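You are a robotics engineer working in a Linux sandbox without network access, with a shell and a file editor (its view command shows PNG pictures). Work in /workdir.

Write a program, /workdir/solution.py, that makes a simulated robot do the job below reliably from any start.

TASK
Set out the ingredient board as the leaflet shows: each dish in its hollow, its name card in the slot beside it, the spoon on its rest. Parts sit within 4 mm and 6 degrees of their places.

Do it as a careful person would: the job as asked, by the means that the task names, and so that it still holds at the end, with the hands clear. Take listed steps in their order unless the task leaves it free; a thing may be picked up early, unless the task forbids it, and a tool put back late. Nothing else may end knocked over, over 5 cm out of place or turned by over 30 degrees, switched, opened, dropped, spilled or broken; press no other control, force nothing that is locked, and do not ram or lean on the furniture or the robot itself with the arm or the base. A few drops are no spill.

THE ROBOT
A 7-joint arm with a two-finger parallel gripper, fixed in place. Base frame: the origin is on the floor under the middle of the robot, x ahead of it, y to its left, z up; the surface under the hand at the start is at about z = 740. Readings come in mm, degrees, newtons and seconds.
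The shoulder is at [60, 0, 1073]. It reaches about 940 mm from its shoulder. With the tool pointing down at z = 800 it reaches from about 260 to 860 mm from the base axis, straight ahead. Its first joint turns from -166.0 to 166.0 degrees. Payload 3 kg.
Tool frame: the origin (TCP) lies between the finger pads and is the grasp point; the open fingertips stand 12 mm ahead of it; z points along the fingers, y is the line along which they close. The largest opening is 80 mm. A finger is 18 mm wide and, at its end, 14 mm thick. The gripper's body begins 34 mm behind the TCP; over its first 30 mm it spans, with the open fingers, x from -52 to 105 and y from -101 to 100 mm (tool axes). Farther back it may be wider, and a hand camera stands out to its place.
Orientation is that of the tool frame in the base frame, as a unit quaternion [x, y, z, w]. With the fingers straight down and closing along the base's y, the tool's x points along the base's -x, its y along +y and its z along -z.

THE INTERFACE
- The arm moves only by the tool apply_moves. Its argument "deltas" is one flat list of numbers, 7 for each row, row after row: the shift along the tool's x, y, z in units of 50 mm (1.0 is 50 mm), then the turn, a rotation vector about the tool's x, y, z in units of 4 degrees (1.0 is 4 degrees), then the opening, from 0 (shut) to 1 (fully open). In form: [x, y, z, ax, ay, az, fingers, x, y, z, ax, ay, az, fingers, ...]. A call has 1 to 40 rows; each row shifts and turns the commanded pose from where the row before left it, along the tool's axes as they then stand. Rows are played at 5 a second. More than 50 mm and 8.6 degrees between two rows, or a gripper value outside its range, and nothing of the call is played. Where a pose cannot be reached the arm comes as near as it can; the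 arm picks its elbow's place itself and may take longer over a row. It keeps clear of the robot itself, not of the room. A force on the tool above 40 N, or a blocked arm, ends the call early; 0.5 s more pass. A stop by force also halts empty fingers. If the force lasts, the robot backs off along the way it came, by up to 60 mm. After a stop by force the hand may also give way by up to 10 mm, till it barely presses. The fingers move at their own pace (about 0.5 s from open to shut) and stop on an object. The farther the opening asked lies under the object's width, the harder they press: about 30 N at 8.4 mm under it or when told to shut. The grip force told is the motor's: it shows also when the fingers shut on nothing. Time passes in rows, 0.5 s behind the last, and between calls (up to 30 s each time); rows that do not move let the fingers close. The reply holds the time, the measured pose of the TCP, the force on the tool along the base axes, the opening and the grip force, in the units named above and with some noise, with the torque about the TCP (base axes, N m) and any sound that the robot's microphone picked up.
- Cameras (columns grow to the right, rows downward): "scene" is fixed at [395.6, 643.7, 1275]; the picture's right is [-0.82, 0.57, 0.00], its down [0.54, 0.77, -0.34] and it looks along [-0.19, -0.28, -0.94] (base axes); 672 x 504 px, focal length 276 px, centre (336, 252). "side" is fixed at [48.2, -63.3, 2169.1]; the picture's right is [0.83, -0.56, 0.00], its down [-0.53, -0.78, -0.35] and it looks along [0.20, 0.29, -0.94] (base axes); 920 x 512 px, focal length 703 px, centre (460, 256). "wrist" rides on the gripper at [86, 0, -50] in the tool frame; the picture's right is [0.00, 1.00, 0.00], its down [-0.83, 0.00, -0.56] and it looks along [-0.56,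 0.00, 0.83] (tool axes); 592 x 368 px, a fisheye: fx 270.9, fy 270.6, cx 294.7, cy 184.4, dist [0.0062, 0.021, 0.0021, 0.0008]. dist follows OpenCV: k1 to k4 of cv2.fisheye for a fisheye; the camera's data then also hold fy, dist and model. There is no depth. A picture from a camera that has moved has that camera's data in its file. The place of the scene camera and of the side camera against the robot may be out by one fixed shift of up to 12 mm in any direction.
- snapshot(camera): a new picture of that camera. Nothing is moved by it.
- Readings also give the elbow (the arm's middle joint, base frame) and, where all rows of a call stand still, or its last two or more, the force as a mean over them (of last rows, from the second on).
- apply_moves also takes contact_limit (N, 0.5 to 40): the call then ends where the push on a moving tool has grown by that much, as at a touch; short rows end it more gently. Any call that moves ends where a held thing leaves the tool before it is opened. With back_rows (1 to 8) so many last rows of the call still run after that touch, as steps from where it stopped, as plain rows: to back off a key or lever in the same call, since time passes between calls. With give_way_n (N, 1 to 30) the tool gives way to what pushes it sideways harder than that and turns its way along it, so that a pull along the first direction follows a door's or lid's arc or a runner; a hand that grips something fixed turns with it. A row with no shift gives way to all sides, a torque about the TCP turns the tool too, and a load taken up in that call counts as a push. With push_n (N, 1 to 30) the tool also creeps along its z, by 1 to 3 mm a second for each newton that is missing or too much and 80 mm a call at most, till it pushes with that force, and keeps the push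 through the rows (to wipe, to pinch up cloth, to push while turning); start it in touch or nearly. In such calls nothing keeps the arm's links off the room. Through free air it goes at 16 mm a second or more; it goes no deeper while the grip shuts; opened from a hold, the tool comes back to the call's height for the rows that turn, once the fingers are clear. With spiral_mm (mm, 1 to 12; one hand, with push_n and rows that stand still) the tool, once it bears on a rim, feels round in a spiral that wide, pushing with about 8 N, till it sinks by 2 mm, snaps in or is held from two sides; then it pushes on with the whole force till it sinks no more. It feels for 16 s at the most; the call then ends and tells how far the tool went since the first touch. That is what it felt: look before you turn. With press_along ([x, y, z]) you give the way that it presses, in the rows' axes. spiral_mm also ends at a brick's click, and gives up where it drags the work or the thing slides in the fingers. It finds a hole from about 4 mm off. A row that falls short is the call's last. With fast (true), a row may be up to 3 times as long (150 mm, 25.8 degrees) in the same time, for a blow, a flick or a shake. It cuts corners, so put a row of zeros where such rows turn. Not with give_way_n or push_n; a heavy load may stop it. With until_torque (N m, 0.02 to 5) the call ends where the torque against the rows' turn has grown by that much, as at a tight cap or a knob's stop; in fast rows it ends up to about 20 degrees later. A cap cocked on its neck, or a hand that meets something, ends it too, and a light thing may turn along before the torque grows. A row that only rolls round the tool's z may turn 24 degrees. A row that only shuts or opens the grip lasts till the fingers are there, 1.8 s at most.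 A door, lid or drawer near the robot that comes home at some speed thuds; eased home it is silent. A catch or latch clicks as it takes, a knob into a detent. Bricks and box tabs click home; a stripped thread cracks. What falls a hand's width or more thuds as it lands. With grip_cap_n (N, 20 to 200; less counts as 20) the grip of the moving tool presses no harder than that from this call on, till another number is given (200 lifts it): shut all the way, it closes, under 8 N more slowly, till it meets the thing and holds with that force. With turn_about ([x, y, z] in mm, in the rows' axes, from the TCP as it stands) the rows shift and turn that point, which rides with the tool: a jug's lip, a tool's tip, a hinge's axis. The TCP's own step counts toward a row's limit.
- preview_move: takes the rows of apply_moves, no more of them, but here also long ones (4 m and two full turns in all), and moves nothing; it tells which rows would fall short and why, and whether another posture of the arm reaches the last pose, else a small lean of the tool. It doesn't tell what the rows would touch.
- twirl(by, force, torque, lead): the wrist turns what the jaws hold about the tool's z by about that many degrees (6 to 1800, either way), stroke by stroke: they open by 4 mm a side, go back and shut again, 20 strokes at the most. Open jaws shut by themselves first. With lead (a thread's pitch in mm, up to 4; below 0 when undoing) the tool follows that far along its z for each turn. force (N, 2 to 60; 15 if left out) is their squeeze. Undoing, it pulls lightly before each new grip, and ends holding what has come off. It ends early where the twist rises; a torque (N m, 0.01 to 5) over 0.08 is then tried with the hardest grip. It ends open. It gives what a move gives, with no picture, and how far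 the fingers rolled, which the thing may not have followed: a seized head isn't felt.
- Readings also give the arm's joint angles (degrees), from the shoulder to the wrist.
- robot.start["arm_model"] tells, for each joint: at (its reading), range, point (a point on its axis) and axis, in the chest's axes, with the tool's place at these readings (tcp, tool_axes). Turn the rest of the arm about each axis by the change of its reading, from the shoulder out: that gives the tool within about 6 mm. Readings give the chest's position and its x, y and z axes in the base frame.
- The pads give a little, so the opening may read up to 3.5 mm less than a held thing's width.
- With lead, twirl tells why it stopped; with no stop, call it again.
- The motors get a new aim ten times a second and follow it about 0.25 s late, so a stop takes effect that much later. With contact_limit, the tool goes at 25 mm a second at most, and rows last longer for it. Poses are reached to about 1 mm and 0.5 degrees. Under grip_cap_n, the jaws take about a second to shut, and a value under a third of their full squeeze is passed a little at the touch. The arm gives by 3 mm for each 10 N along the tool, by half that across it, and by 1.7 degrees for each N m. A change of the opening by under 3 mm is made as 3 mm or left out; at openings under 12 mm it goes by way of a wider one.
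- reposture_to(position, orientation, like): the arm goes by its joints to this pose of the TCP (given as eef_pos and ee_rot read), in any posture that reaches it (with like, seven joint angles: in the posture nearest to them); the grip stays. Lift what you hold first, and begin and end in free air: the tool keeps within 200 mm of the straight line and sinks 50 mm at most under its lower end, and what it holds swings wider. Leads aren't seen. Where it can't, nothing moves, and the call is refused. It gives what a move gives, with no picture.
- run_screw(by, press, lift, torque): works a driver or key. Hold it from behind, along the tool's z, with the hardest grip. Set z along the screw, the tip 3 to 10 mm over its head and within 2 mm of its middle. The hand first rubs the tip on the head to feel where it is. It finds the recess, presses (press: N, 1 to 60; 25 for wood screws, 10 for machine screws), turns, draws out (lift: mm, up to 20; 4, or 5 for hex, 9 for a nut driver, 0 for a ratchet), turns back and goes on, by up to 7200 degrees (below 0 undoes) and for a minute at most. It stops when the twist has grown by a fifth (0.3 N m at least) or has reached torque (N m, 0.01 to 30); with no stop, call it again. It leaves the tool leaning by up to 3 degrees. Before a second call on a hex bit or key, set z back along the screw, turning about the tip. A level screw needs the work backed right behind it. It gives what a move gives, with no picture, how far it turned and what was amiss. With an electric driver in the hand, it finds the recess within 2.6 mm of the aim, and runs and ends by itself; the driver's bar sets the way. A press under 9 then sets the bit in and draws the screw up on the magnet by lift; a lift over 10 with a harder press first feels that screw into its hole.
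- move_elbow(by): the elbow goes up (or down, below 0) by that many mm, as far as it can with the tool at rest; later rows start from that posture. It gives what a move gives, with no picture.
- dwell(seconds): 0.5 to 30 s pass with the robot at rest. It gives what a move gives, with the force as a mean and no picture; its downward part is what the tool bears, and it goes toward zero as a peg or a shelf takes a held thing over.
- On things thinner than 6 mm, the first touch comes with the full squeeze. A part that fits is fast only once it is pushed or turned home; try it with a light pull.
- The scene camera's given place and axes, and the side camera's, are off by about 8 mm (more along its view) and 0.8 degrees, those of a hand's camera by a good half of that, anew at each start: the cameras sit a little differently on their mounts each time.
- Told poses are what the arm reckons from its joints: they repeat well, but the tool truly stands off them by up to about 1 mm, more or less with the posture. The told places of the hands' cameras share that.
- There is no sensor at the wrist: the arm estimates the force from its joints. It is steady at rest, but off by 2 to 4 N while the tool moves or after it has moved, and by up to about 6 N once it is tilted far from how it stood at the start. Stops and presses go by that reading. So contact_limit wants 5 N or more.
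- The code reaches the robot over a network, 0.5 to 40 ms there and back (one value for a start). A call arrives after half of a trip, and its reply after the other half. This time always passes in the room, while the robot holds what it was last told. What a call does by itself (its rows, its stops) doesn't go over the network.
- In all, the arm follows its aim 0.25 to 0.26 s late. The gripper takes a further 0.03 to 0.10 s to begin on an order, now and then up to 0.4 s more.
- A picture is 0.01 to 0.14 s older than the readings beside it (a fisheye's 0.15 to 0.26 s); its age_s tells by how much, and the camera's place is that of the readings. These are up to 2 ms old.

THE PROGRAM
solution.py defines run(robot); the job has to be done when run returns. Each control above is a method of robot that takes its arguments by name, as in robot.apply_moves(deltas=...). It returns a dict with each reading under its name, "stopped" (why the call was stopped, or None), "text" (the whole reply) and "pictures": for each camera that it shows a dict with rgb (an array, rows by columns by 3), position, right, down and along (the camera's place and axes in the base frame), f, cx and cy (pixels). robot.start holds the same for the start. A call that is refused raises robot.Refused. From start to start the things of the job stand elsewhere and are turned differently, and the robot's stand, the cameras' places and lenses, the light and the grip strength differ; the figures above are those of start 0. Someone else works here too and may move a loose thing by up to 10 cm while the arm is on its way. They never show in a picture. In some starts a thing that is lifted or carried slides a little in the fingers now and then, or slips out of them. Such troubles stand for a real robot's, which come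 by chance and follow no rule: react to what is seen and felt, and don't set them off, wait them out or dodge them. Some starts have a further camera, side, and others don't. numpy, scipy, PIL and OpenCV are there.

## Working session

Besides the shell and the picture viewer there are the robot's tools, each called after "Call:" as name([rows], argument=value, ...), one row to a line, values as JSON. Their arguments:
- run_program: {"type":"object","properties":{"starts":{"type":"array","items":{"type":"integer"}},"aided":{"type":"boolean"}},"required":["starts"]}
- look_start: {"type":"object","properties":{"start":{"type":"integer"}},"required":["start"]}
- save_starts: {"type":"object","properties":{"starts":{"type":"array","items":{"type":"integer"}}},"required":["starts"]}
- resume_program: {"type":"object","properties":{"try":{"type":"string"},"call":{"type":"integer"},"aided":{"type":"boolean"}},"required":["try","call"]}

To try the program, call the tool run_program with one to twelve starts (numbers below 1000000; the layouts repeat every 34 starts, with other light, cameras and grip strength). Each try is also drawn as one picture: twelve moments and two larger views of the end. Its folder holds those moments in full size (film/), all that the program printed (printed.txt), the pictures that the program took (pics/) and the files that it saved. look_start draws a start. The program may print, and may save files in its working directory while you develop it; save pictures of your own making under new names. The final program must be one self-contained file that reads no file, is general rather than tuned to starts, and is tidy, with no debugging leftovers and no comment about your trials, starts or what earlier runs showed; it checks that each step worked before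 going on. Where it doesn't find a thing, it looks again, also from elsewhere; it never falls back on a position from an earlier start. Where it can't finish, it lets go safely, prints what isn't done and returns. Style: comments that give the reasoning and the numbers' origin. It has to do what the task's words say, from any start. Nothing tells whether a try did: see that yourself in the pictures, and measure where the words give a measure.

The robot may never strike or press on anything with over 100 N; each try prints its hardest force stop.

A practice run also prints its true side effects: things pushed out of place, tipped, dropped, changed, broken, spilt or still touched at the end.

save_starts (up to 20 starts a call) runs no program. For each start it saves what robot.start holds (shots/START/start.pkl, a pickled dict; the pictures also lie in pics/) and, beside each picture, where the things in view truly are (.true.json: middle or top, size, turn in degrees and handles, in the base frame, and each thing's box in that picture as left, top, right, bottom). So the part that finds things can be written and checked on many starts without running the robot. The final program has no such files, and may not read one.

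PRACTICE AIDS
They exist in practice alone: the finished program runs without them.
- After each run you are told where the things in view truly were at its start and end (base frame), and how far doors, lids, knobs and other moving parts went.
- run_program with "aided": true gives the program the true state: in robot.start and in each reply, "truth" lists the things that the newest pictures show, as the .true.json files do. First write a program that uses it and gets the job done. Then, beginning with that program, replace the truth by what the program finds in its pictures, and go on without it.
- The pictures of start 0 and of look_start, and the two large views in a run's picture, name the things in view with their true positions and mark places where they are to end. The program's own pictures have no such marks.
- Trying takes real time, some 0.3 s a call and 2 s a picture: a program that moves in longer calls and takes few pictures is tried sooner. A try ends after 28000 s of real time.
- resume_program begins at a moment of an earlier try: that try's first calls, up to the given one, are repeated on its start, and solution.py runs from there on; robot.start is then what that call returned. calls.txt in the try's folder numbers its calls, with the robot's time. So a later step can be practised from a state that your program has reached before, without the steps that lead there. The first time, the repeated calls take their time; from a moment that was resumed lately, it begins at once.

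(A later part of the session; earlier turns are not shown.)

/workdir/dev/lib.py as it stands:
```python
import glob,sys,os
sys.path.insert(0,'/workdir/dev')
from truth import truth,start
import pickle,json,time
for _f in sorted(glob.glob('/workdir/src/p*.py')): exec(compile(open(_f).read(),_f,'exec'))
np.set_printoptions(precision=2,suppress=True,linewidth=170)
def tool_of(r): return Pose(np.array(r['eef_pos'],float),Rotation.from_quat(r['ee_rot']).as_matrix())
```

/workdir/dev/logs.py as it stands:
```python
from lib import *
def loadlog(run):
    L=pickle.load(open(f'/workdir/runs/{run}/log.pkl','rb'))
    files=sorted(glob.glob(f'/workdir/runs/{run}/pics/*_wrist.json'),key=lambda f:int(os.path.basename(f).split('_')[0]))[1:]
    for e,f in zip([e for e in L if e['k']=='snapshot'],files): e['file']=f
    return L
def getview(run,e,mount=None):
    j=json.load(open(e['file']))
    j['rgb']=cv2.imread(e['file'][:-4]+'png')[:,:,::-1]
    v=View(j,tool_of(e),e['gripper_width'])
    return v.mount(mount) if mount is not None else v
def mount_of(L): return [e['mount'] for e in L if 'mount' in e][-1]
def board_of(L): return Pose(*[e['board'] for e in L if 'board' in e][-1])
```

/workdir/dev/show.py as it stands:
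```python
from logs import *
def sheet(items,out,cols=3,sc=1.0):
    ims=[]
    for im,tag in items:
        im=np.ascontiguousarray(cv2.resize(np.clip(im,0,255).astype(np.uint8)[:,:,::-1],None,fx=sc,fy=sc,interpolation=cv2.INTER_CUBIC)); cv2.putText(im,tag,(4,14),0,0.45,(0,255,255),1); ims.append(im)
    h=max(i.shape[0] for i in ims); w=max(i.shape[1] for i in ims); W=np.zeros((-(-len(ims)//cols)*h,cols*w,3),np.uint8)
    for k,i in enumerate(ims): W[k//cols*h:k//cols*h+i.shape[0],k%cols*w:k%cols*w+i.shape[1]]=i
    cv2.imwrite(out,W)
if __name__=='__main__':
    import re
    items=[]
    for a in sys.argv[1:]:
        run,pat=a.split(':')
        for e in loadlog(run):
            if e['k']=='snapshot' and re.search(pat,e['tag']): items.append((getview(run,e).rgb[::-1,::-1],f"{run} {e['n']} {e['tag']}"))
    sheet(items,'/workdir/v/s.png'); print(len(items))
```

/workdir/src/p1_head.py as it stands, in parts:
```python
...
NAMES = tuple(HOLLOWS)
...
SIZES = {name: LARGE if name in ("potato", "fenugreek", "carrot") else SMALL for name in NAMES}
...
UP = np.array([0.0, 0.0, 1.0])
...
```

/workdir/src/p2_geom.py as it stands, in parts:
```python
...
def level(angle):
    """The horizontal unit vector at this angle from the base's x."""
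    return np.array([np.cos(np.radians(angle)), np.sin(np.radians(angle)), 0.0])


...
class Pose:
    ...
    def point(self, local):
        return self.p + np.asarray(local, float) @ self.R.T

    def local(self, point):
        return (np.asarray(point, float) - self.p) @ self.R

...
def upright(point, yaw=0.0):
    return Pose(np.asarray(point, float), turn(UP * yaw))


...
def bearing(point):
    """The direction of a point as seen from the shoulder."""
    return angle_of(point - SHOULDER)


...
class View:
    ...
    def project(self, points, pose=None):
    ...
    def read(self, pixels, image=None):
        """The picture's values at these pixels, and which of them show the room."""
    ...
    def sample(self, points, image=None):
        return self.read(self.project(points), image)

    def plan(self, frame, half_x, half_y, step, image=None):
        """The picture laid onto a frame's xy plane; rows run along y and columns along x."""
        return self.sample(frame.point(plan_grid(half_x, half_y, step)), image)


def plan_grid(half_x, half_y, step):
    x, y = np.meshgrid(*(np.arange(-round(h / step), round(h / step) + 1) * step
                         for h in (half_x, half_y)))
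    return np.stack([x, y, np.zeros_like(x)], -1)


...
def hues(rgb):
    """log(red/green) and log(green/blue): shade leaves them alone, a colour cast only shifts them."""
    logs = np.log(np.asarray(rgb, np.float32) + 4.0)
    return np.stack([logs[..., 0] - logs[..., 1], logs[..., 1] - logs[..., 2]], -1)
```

View /workdir/v/s.png

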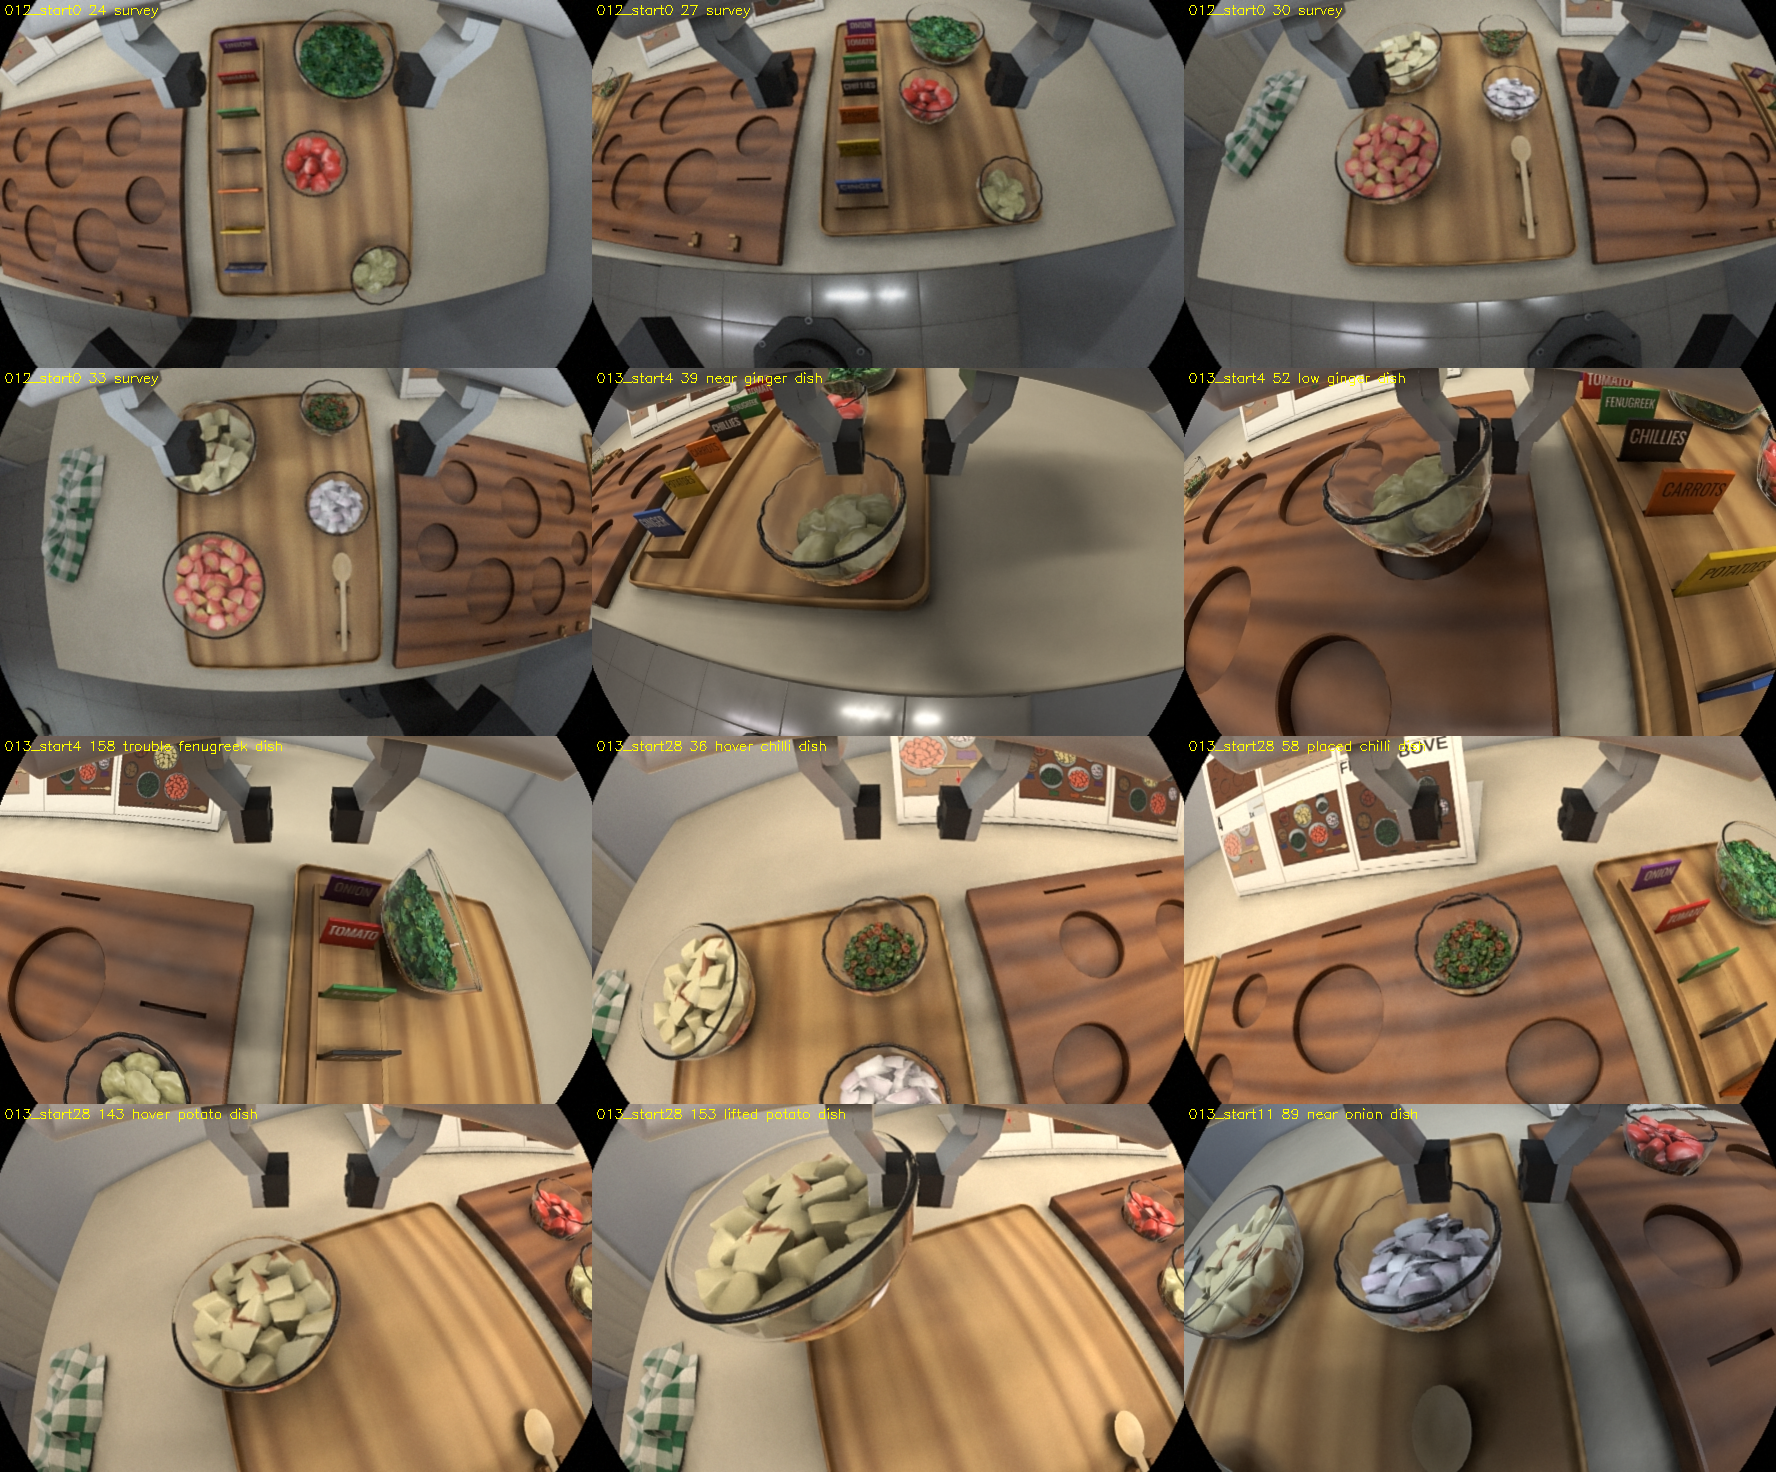

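```bash
cd /workdir/dev; cat > t11.py <<'E'
from logs import *
from show import sheet
RUNS=['012_start0','013_start11','013_start4','013_start29','013_start28']
def tp(t): return upright([*t['centre'][:2],t['foot_top_z'][0]],t['yaw'])
if __name__=='__main__':
  for run in RUNS:
    L=loadlog(run); m=mount_of(L); B=board_of(L)
    v=getview(run,[e for e in L if e['k']=='snapshot'][0],m)
    rgb,seen=v.plan(B,200,150,4); ref=np.median(hues(rgb[seen]),0); print(run,'board',ref,np.median(rgb[seen],0))
    out={}
    for e in L:
        if e['k']!='snapshot' or not any(k in e['tag'] for k in ('survey','hover','placed','final')): continue
        v=getview(run,e,m)
        for n in NAMES:
            t=e['T'][n+' portion dish']; S=SIZES[n]; P=tp(t)
            if t['tilt']>3: continue
            d=v.pose.p-P.p
            if np.hypot(*d[:2])>d[2]*0.9: continue
            g=plan_grid(40,40,2).reshape(-1,3); g=g[np.hypot(g[:,0],g[:,1])<0.45*S.radius]+UP*0.5*S.height
            rgb,seen=v.sample(P.point(g))
            if seen.mean()<0.9: continue
            h=hues(rgb[seen]); lum=np.log(rgb[seen].max(1)+4)
            out.setdefault(n,[]).append([*(hues(rgb[seen].mean(0))-ref),*h.std(0),lum.mean(),lum.std()])
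    for n,a in out.items(): a=np.array(a); print('  %-9s'%n,len(a),a.mean(0),a.std(0))
E
python t11.py
```

```text
012_start0 board [0.28 0.19] [114.83  87.03  71.35]
  tomato    8 [ 0.52 -0.08  0.25  0.07  4.83  0.32] [0.03 0.01 0.04 0.02 0.13 0.06]
  ginger    8 [-0.26  0.1   0.01  0.04  4.93  0.14] [0.   0.01 0.   0.01 0.15 0.04]
  fenugreek 6 [-0.78  0.24  0.12  0.12  4.39  0.24] [0.   0.01 0.02 0.01 0.11 0.05]
  onion     10 [-0.26 -0.22  0.02  0.02  5.1   0.22] [0.01 0.   0.   0.   0.12 0.04]
  carrot    7 [0.14 0.02 0.17 0.11 5.08 0.24] [0.02 0.01 0.02 0.01 0.09 0.04]
  chilli    5 [-0.34  0.24  0.2   0.14  4.19  0.24] [0.02 0.01 0.02 0.03 0.04 0.04]
  potato    5 [-0.23  0.03  0.04  0.05  4.93  0.33] [0.   0.01 0.   0.01 0.12 0.03]
013_start11 board [0.24 0.14] [118.02  93.    80.  ]
  ginger    8 [-0.26  0.09  0.01  0.04  5.03  0.14] [0.   0.01 0.   0.01 0.13 0.04]
  tomato    5 [ 0.53 -0.08  0.25  0.06  4.79  0.32] [0.02 0.01 0.01 0.   0.23 0.02]
  onion     10 [-0.26 -0.21  0.02  0.02  5.25  0.24] [0.   0.01 0.   0.   0.14 0.07]
  carrot    9 [0.16 0.01 0.17 0.11 5.09 0.26] [0.01 0.01 0.01 0.01 0.13 0.05]
  chilli    5 [-0.35  0.23  0.2   0.13  4.21  0.24] [0.01 0.01 0.03 0.03 0.12 0.05]
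  potato    6 [-0.23  0.02  0.06  0.05  5.08  0.32] [0.01 0.01 0.01 0.01 0.1  0.02]
  fenugreek 5 [-0.79  0.24  0.14  0.12  4.44  0.27] [0.01 0.01 0.02 0.01 0.15 0.05]
013_start4 board [0.31 0.24] [123.42  90.51  69.71]
  tomato    8 [ 0.52 -0.08  0.25  0.08  4.91  0.3 ] [0.03 0.   0.01 0.01 0.12 0.05]
  ginger    8 [-0.26  0.09  0.01  0.04  5.11  0.12] [0.   0.02 0.   0.   0.12 0.03]
  fenugreek 2 [-0.79  0.24  0.11  0.12  4.4   0.21] [0.   0.01 0.01 0.01 0.19 0.03]
  onion     11 [-0.27 -0.23  0.02  0.01  5.23  0.2 ] [0.   0.   0.   0.   0.14 0.04]
  carrot    5 [0.14 0.02 0.18 0.12 5.12 0.29] [0.01 0.01 0.01 0.01 0.14 0.05]
  potato    6 [-0.23  0.01  0.07  0.06  5.    0.33] [0.   0.01 0.01 0.01 0.14 0.04]
  chilli    7 [-0.32  0.23  0.21  0.17  4.25  0.26] [0.02 0.02 0.03 0.04 0.14 0.05]
013_start29 board [0.26 0.23] [136.6  104.41  81.66]
  tomato    7 [ 0.49 -0.08  0.28  0.09  4.82  0.35] [0.04 0.01 0.03 0.02 0.18 0.08]
  ginger    8 [-0.26  0.09  0.01  0.04  5.04  0.13] [0.   0.02 0.   0.01 0.13 0.03]
  fenugreek 6 [-0.79  0.24  0.15  0.13  4.53  0.29] [0.01 0.01 0.02 0.01 0.1  0.06]
  onion     9 [-0.26 -0.24  0.02  0.01  5.17  0.23] [0.   0.   0.   0.   0.11 0.05]
  carrot    8 [0.14 0.02 0.19 0.12 5.1  0.27] [0.01 0.01 0.01 0.01 0.13 0.04]
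  potato    7 [-0.23  0.    0.07  0.06  5.1   0.32] [0.01 0.01 0.01 0.01 0.08 0.03]
  chilli    5 [-0.33  0.24  0.23  0.19  4.25  0.29] [0.01 0.01 0.02 0.04 0.04 0.05]
013_start28 board [0.33 0.29] [171.06 121.54  90.19]
  tomato    5 [ 0.48 -0.09  0.25  0.08  5.13  0.27] [0.02 0.01 0.01 0.01 0.18 0.04]
  ginger    8 [-0.26  0.06  0.01  0.05  5.27  0.15] [0.   0.02 0.   0.01 0.12 0.04]
  onion     12 [-0.28 -0.25  0.03  0.01  5.4   0.18] [0.02 0.01 0.01 0.   0.07 0.06]
  carrot    8 [ 0.12 -0.    0.18  0.11  5.36  0.22] [0.03 0.01 0.01 0.01 0.06 0.04]
  chilli    6 [-0.31  0.23  0.2   0.14  4.55  0.22] [0.01 0.01 0.02 0.03 0.1  0.04]
  potato    5 [-0.25 -0.01  0.07  0.07  5.27  0.32] [0.02 0.02 0.02 0.01 0.12 0.06]
  fenugreek 5 [-0.76  0.23  0.11  0.12  4.68  0.26] [0.   0.01 0.01 0.02 0.07 0.05]
```

```bash
cd /workdir/dev; cat > t12.py <<'E'
from t11 import *
# unrolled rim strips
rows=[]
for run in RUNS[1:4]:
    L=loadlog(run); m=mount_of(L)
    for e in L:
        if e['k']!='snapshot': continue
        for n in ('tomato','ginger','potato'):
            if e['tag'] in ('hover %s dish'%n,'near %s dish'%n,'grip %s dish'%n,'placed %s dish'%n):
                v=getview(run,e,m); t=e['T'][n+' portion dish']; S=SIZES[n]; P=tp(t)
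                a=np.radians(np.arange(0,360,0.6)); c=P.point(np.stack([S.line_radius*np.cos(a),S.line_radius*np.sin(a),0*a+S.line_height],-1))
                px=v.project(c); tg=np.roll(px,-1,0)-np.roll(px,1,0); nm=np.stack([tg[:,1],-tg[:,0]],-1); nm/=np.linalg.norm(nm,axis=1)[:,None]
                nm*=np.sign(((px-px.mean(0))*nm).sum())
                sc=271/np.linalg.norm(c-v.pose.p,axis=1)
                o=np.arange(-8,8.1,0.25)
                rgb,seen=v.read(px[None]+o[:,None,None]*(nm*sc[:,None])[None])
                rgb[32,::6]=(0,255,0)
                rows.append((rgb*np.where(seen,1,0.6)[...,None],run[4:]+' '+e['tag']))
sheet(rows,'/workdir/v/s.png',3)
E
python t12.py
```

```text
(no output)
```

View /workdir/v/s.png

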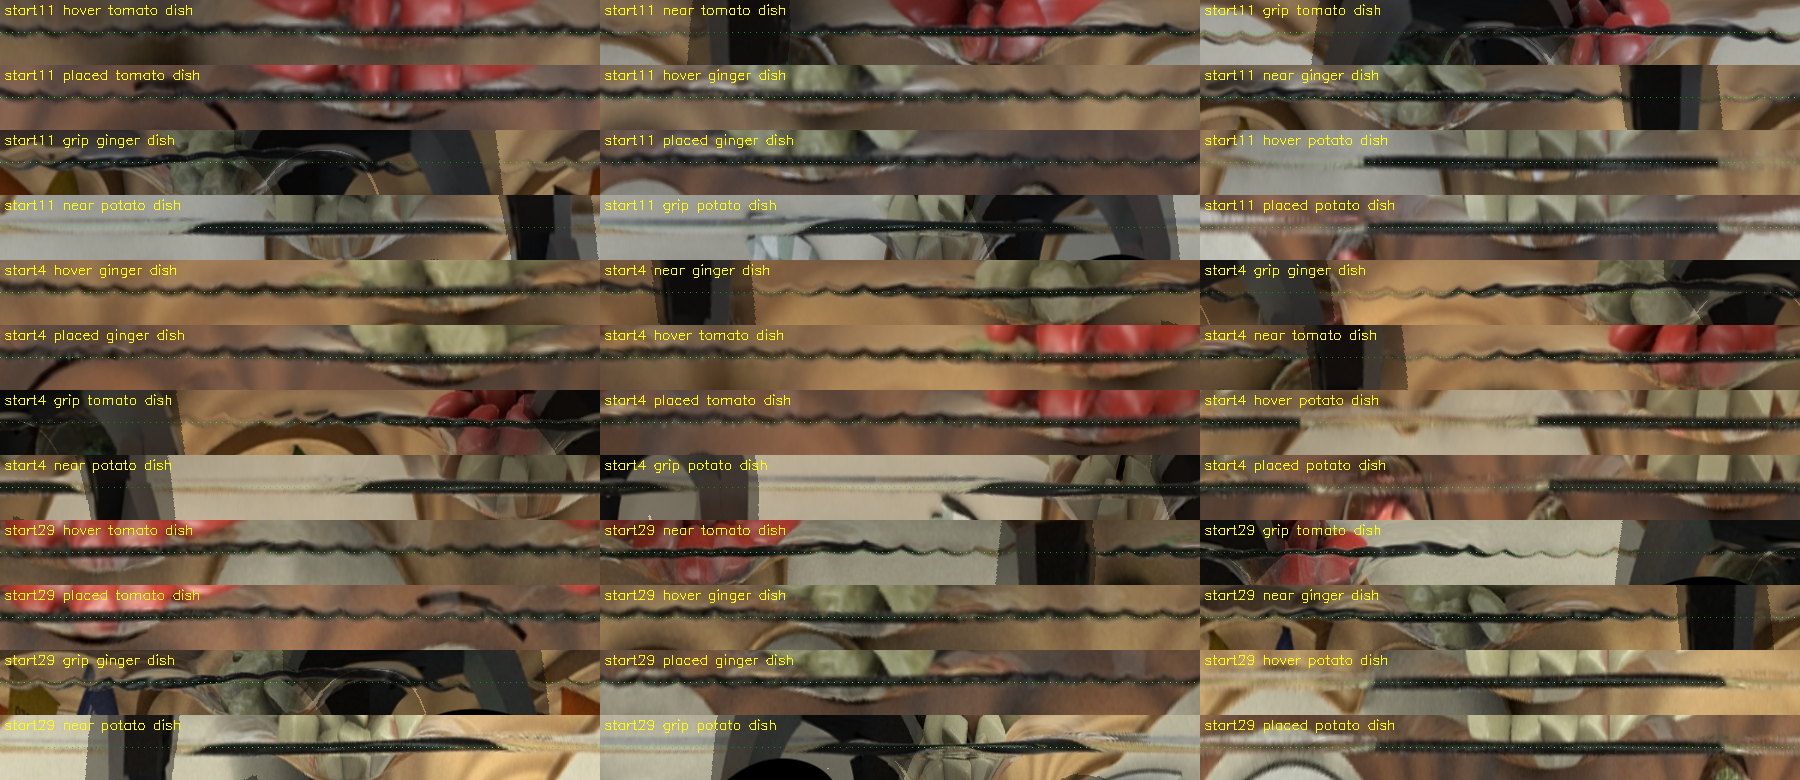

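```bash
cd /workdir/dev; cat > t13.py <<'E'
from t11 import *
import collections
S=collections.defaultdict(list)
for run in RUNS:
    L=loadlog(run); m=mount_of(L); B=board_of(L); table=B if B.R[:,1]@level(bearing(B.p))>0 else B@upright(np.zeros(3),180)
    v=getview(run,[e for e in L if e['k']=='snapshot'][0],m)
    rgb,seen=v.plan(B,200,150,4); ref=np.median(hues(rgb[seen]),0)
    def add(k,v,pts):
        rgb,seen=v.sample(pts)
        if seen.mean()>0.8: S[k].append([*(np.median(hues(rgb[seen]),0)-ref),*(hues(rgb[seen])).std(0),np.median(np.log(rgb[seen].max(1)+4))])
    for e in L:
        if e['k']!='snapshot': continue
        if not ('card' in e['tag'] or 'survey' in e['tag'] or 'spoon' in e['tag']): continue
        v=getview(run,e,m)
        add('board',v,B.point([[x,-20,0] for x in range(-20,20,2)]))
        add('table',v,table.point([[x,200,-18] for x in range(250,330,2)]))
        for n in NAMES:
            t=e['T'][n+' name card']; P=tp(t); q=P.local(v.pose.p)
            if t['tilt']>1 or e['held']==t['name'] or np.hypot(*q[:2])>q[2] or np.linalg.norm(q)>330: continue
            if abs(q[1])>0.35*q[2]:
                add(n+' face',v,P.point([[x,1.3*np.sign(q[1]),z] for x in (-20.5,-20,20,20.5) for z in range(26,39)]))
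                if t['centre'][2]<766: add('rack',v,P.point([[x,18*np.sign(q[1]),8] for x in range(-15,15)]))
            elif q[2]<200: add(n+' top',v,P.point([[x,0,42] for x in range(-18,18)]))
        t=e['T']['pointing spoon']; P=tp(t)
        if np.linalg.norm(P.p-v.pose.p)<380 and e['held']!=t['name']:
            add('spoon',v,P.point([[x,y,4] for x in range(36,54,2) for y in (-4,0,4)])); add('handle',v,P.point([[x,0,5] for x in range(-55,20,2)]))
            if t['centre'][2]<760: add('tray',v,P.point([[x,y,-7] for x in range(-50,50,4) for y in (-25,25)]))
for k in sorted(S): a=np.array(S[k]); print('%-15s'%k,len(a),np.median(a,0),a.std(0)[[0,1,4]])
E
python t13.py; python show.py 013_start29:'(hover|near|grip|above|low|placed) chilli card' 013_start28:'(above|low|placed) fenugreek card|(hover|grip|placed) spoon'
```

```text
board           105 [0.03 0.04 0.05 0.03 4.91] [0.16 0.08 0.23]
carrot face     34 [0.47 0.98 0.04 0.19 4.6 ] [0.03 0.14 0.18]
carrot top      35 [0.3  0.35 0.02 0.04 5.08] [0.12 0.12 0.23]
chilli face     14 [-0.05  0.09  0.06  0.1   3.78] [0.03 0.07 0.19]
chilli top      14 [-0.26 -0.18  0.02  0.02  3.98] [0.04 0.06 0.26]
fenugreek face  33 [-0.54  0.4   0.16  0.19  4.13] [0.1  0.08 0.2 ]
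fenugreek top   22 [-0.78  0.24  0.04  0.02  4.59] [0.08 0.03 0.15]
ginger face     23 [-0.27 -0.42  0.07  0.09  4.09] [0.08 0.1  0.17]
ginger top      27 [-0.54 -0.66  0.03  0.02  4.63] [0.06 0.05 0.26]
handle          35 [-0.16  0.03  0.01  0.01  5.22] [0.01 0.02 0.2 ]
onion face      23 [ 0.4  -0.8   0.04  0.08  4.03] [0.32 0.31 0.21]
onion top       17 [ 0.11 -0.71  0.02  0.03  4.67] [0.06 0.15 0.17]
potato face     18 [0.05 1.36 0.02 0.26 4.58] [0.03 0.16 0.2 ]
potato top      19 [-0.1   0.74  0.01  0.06  5.04] [0.01 0.1  0.19]
rack            146 [-0.06  0.13  0.02  0.01  4.96] [0.11 0.11 0.27]
spoon           36 [-0.16  0.06  0.01  0.01  5.21] [0.01 0.02 0.21]
table           124 [-0.24  0.09  0.04  0.05  4.97] [0.28 0.18 0.47]
tomato face     13 [0.64 0.15 0.28 0.13 4.64] [0.17 0.06 0.18]
tomato top      10 [ 0.6  -0.15  0.05  0.02  4.91] [0.14 0.03 0.22]
tray            22 [-0.04  0.15  0.01  0.02  4.98] [0.02 0.03 0.15]
12
```

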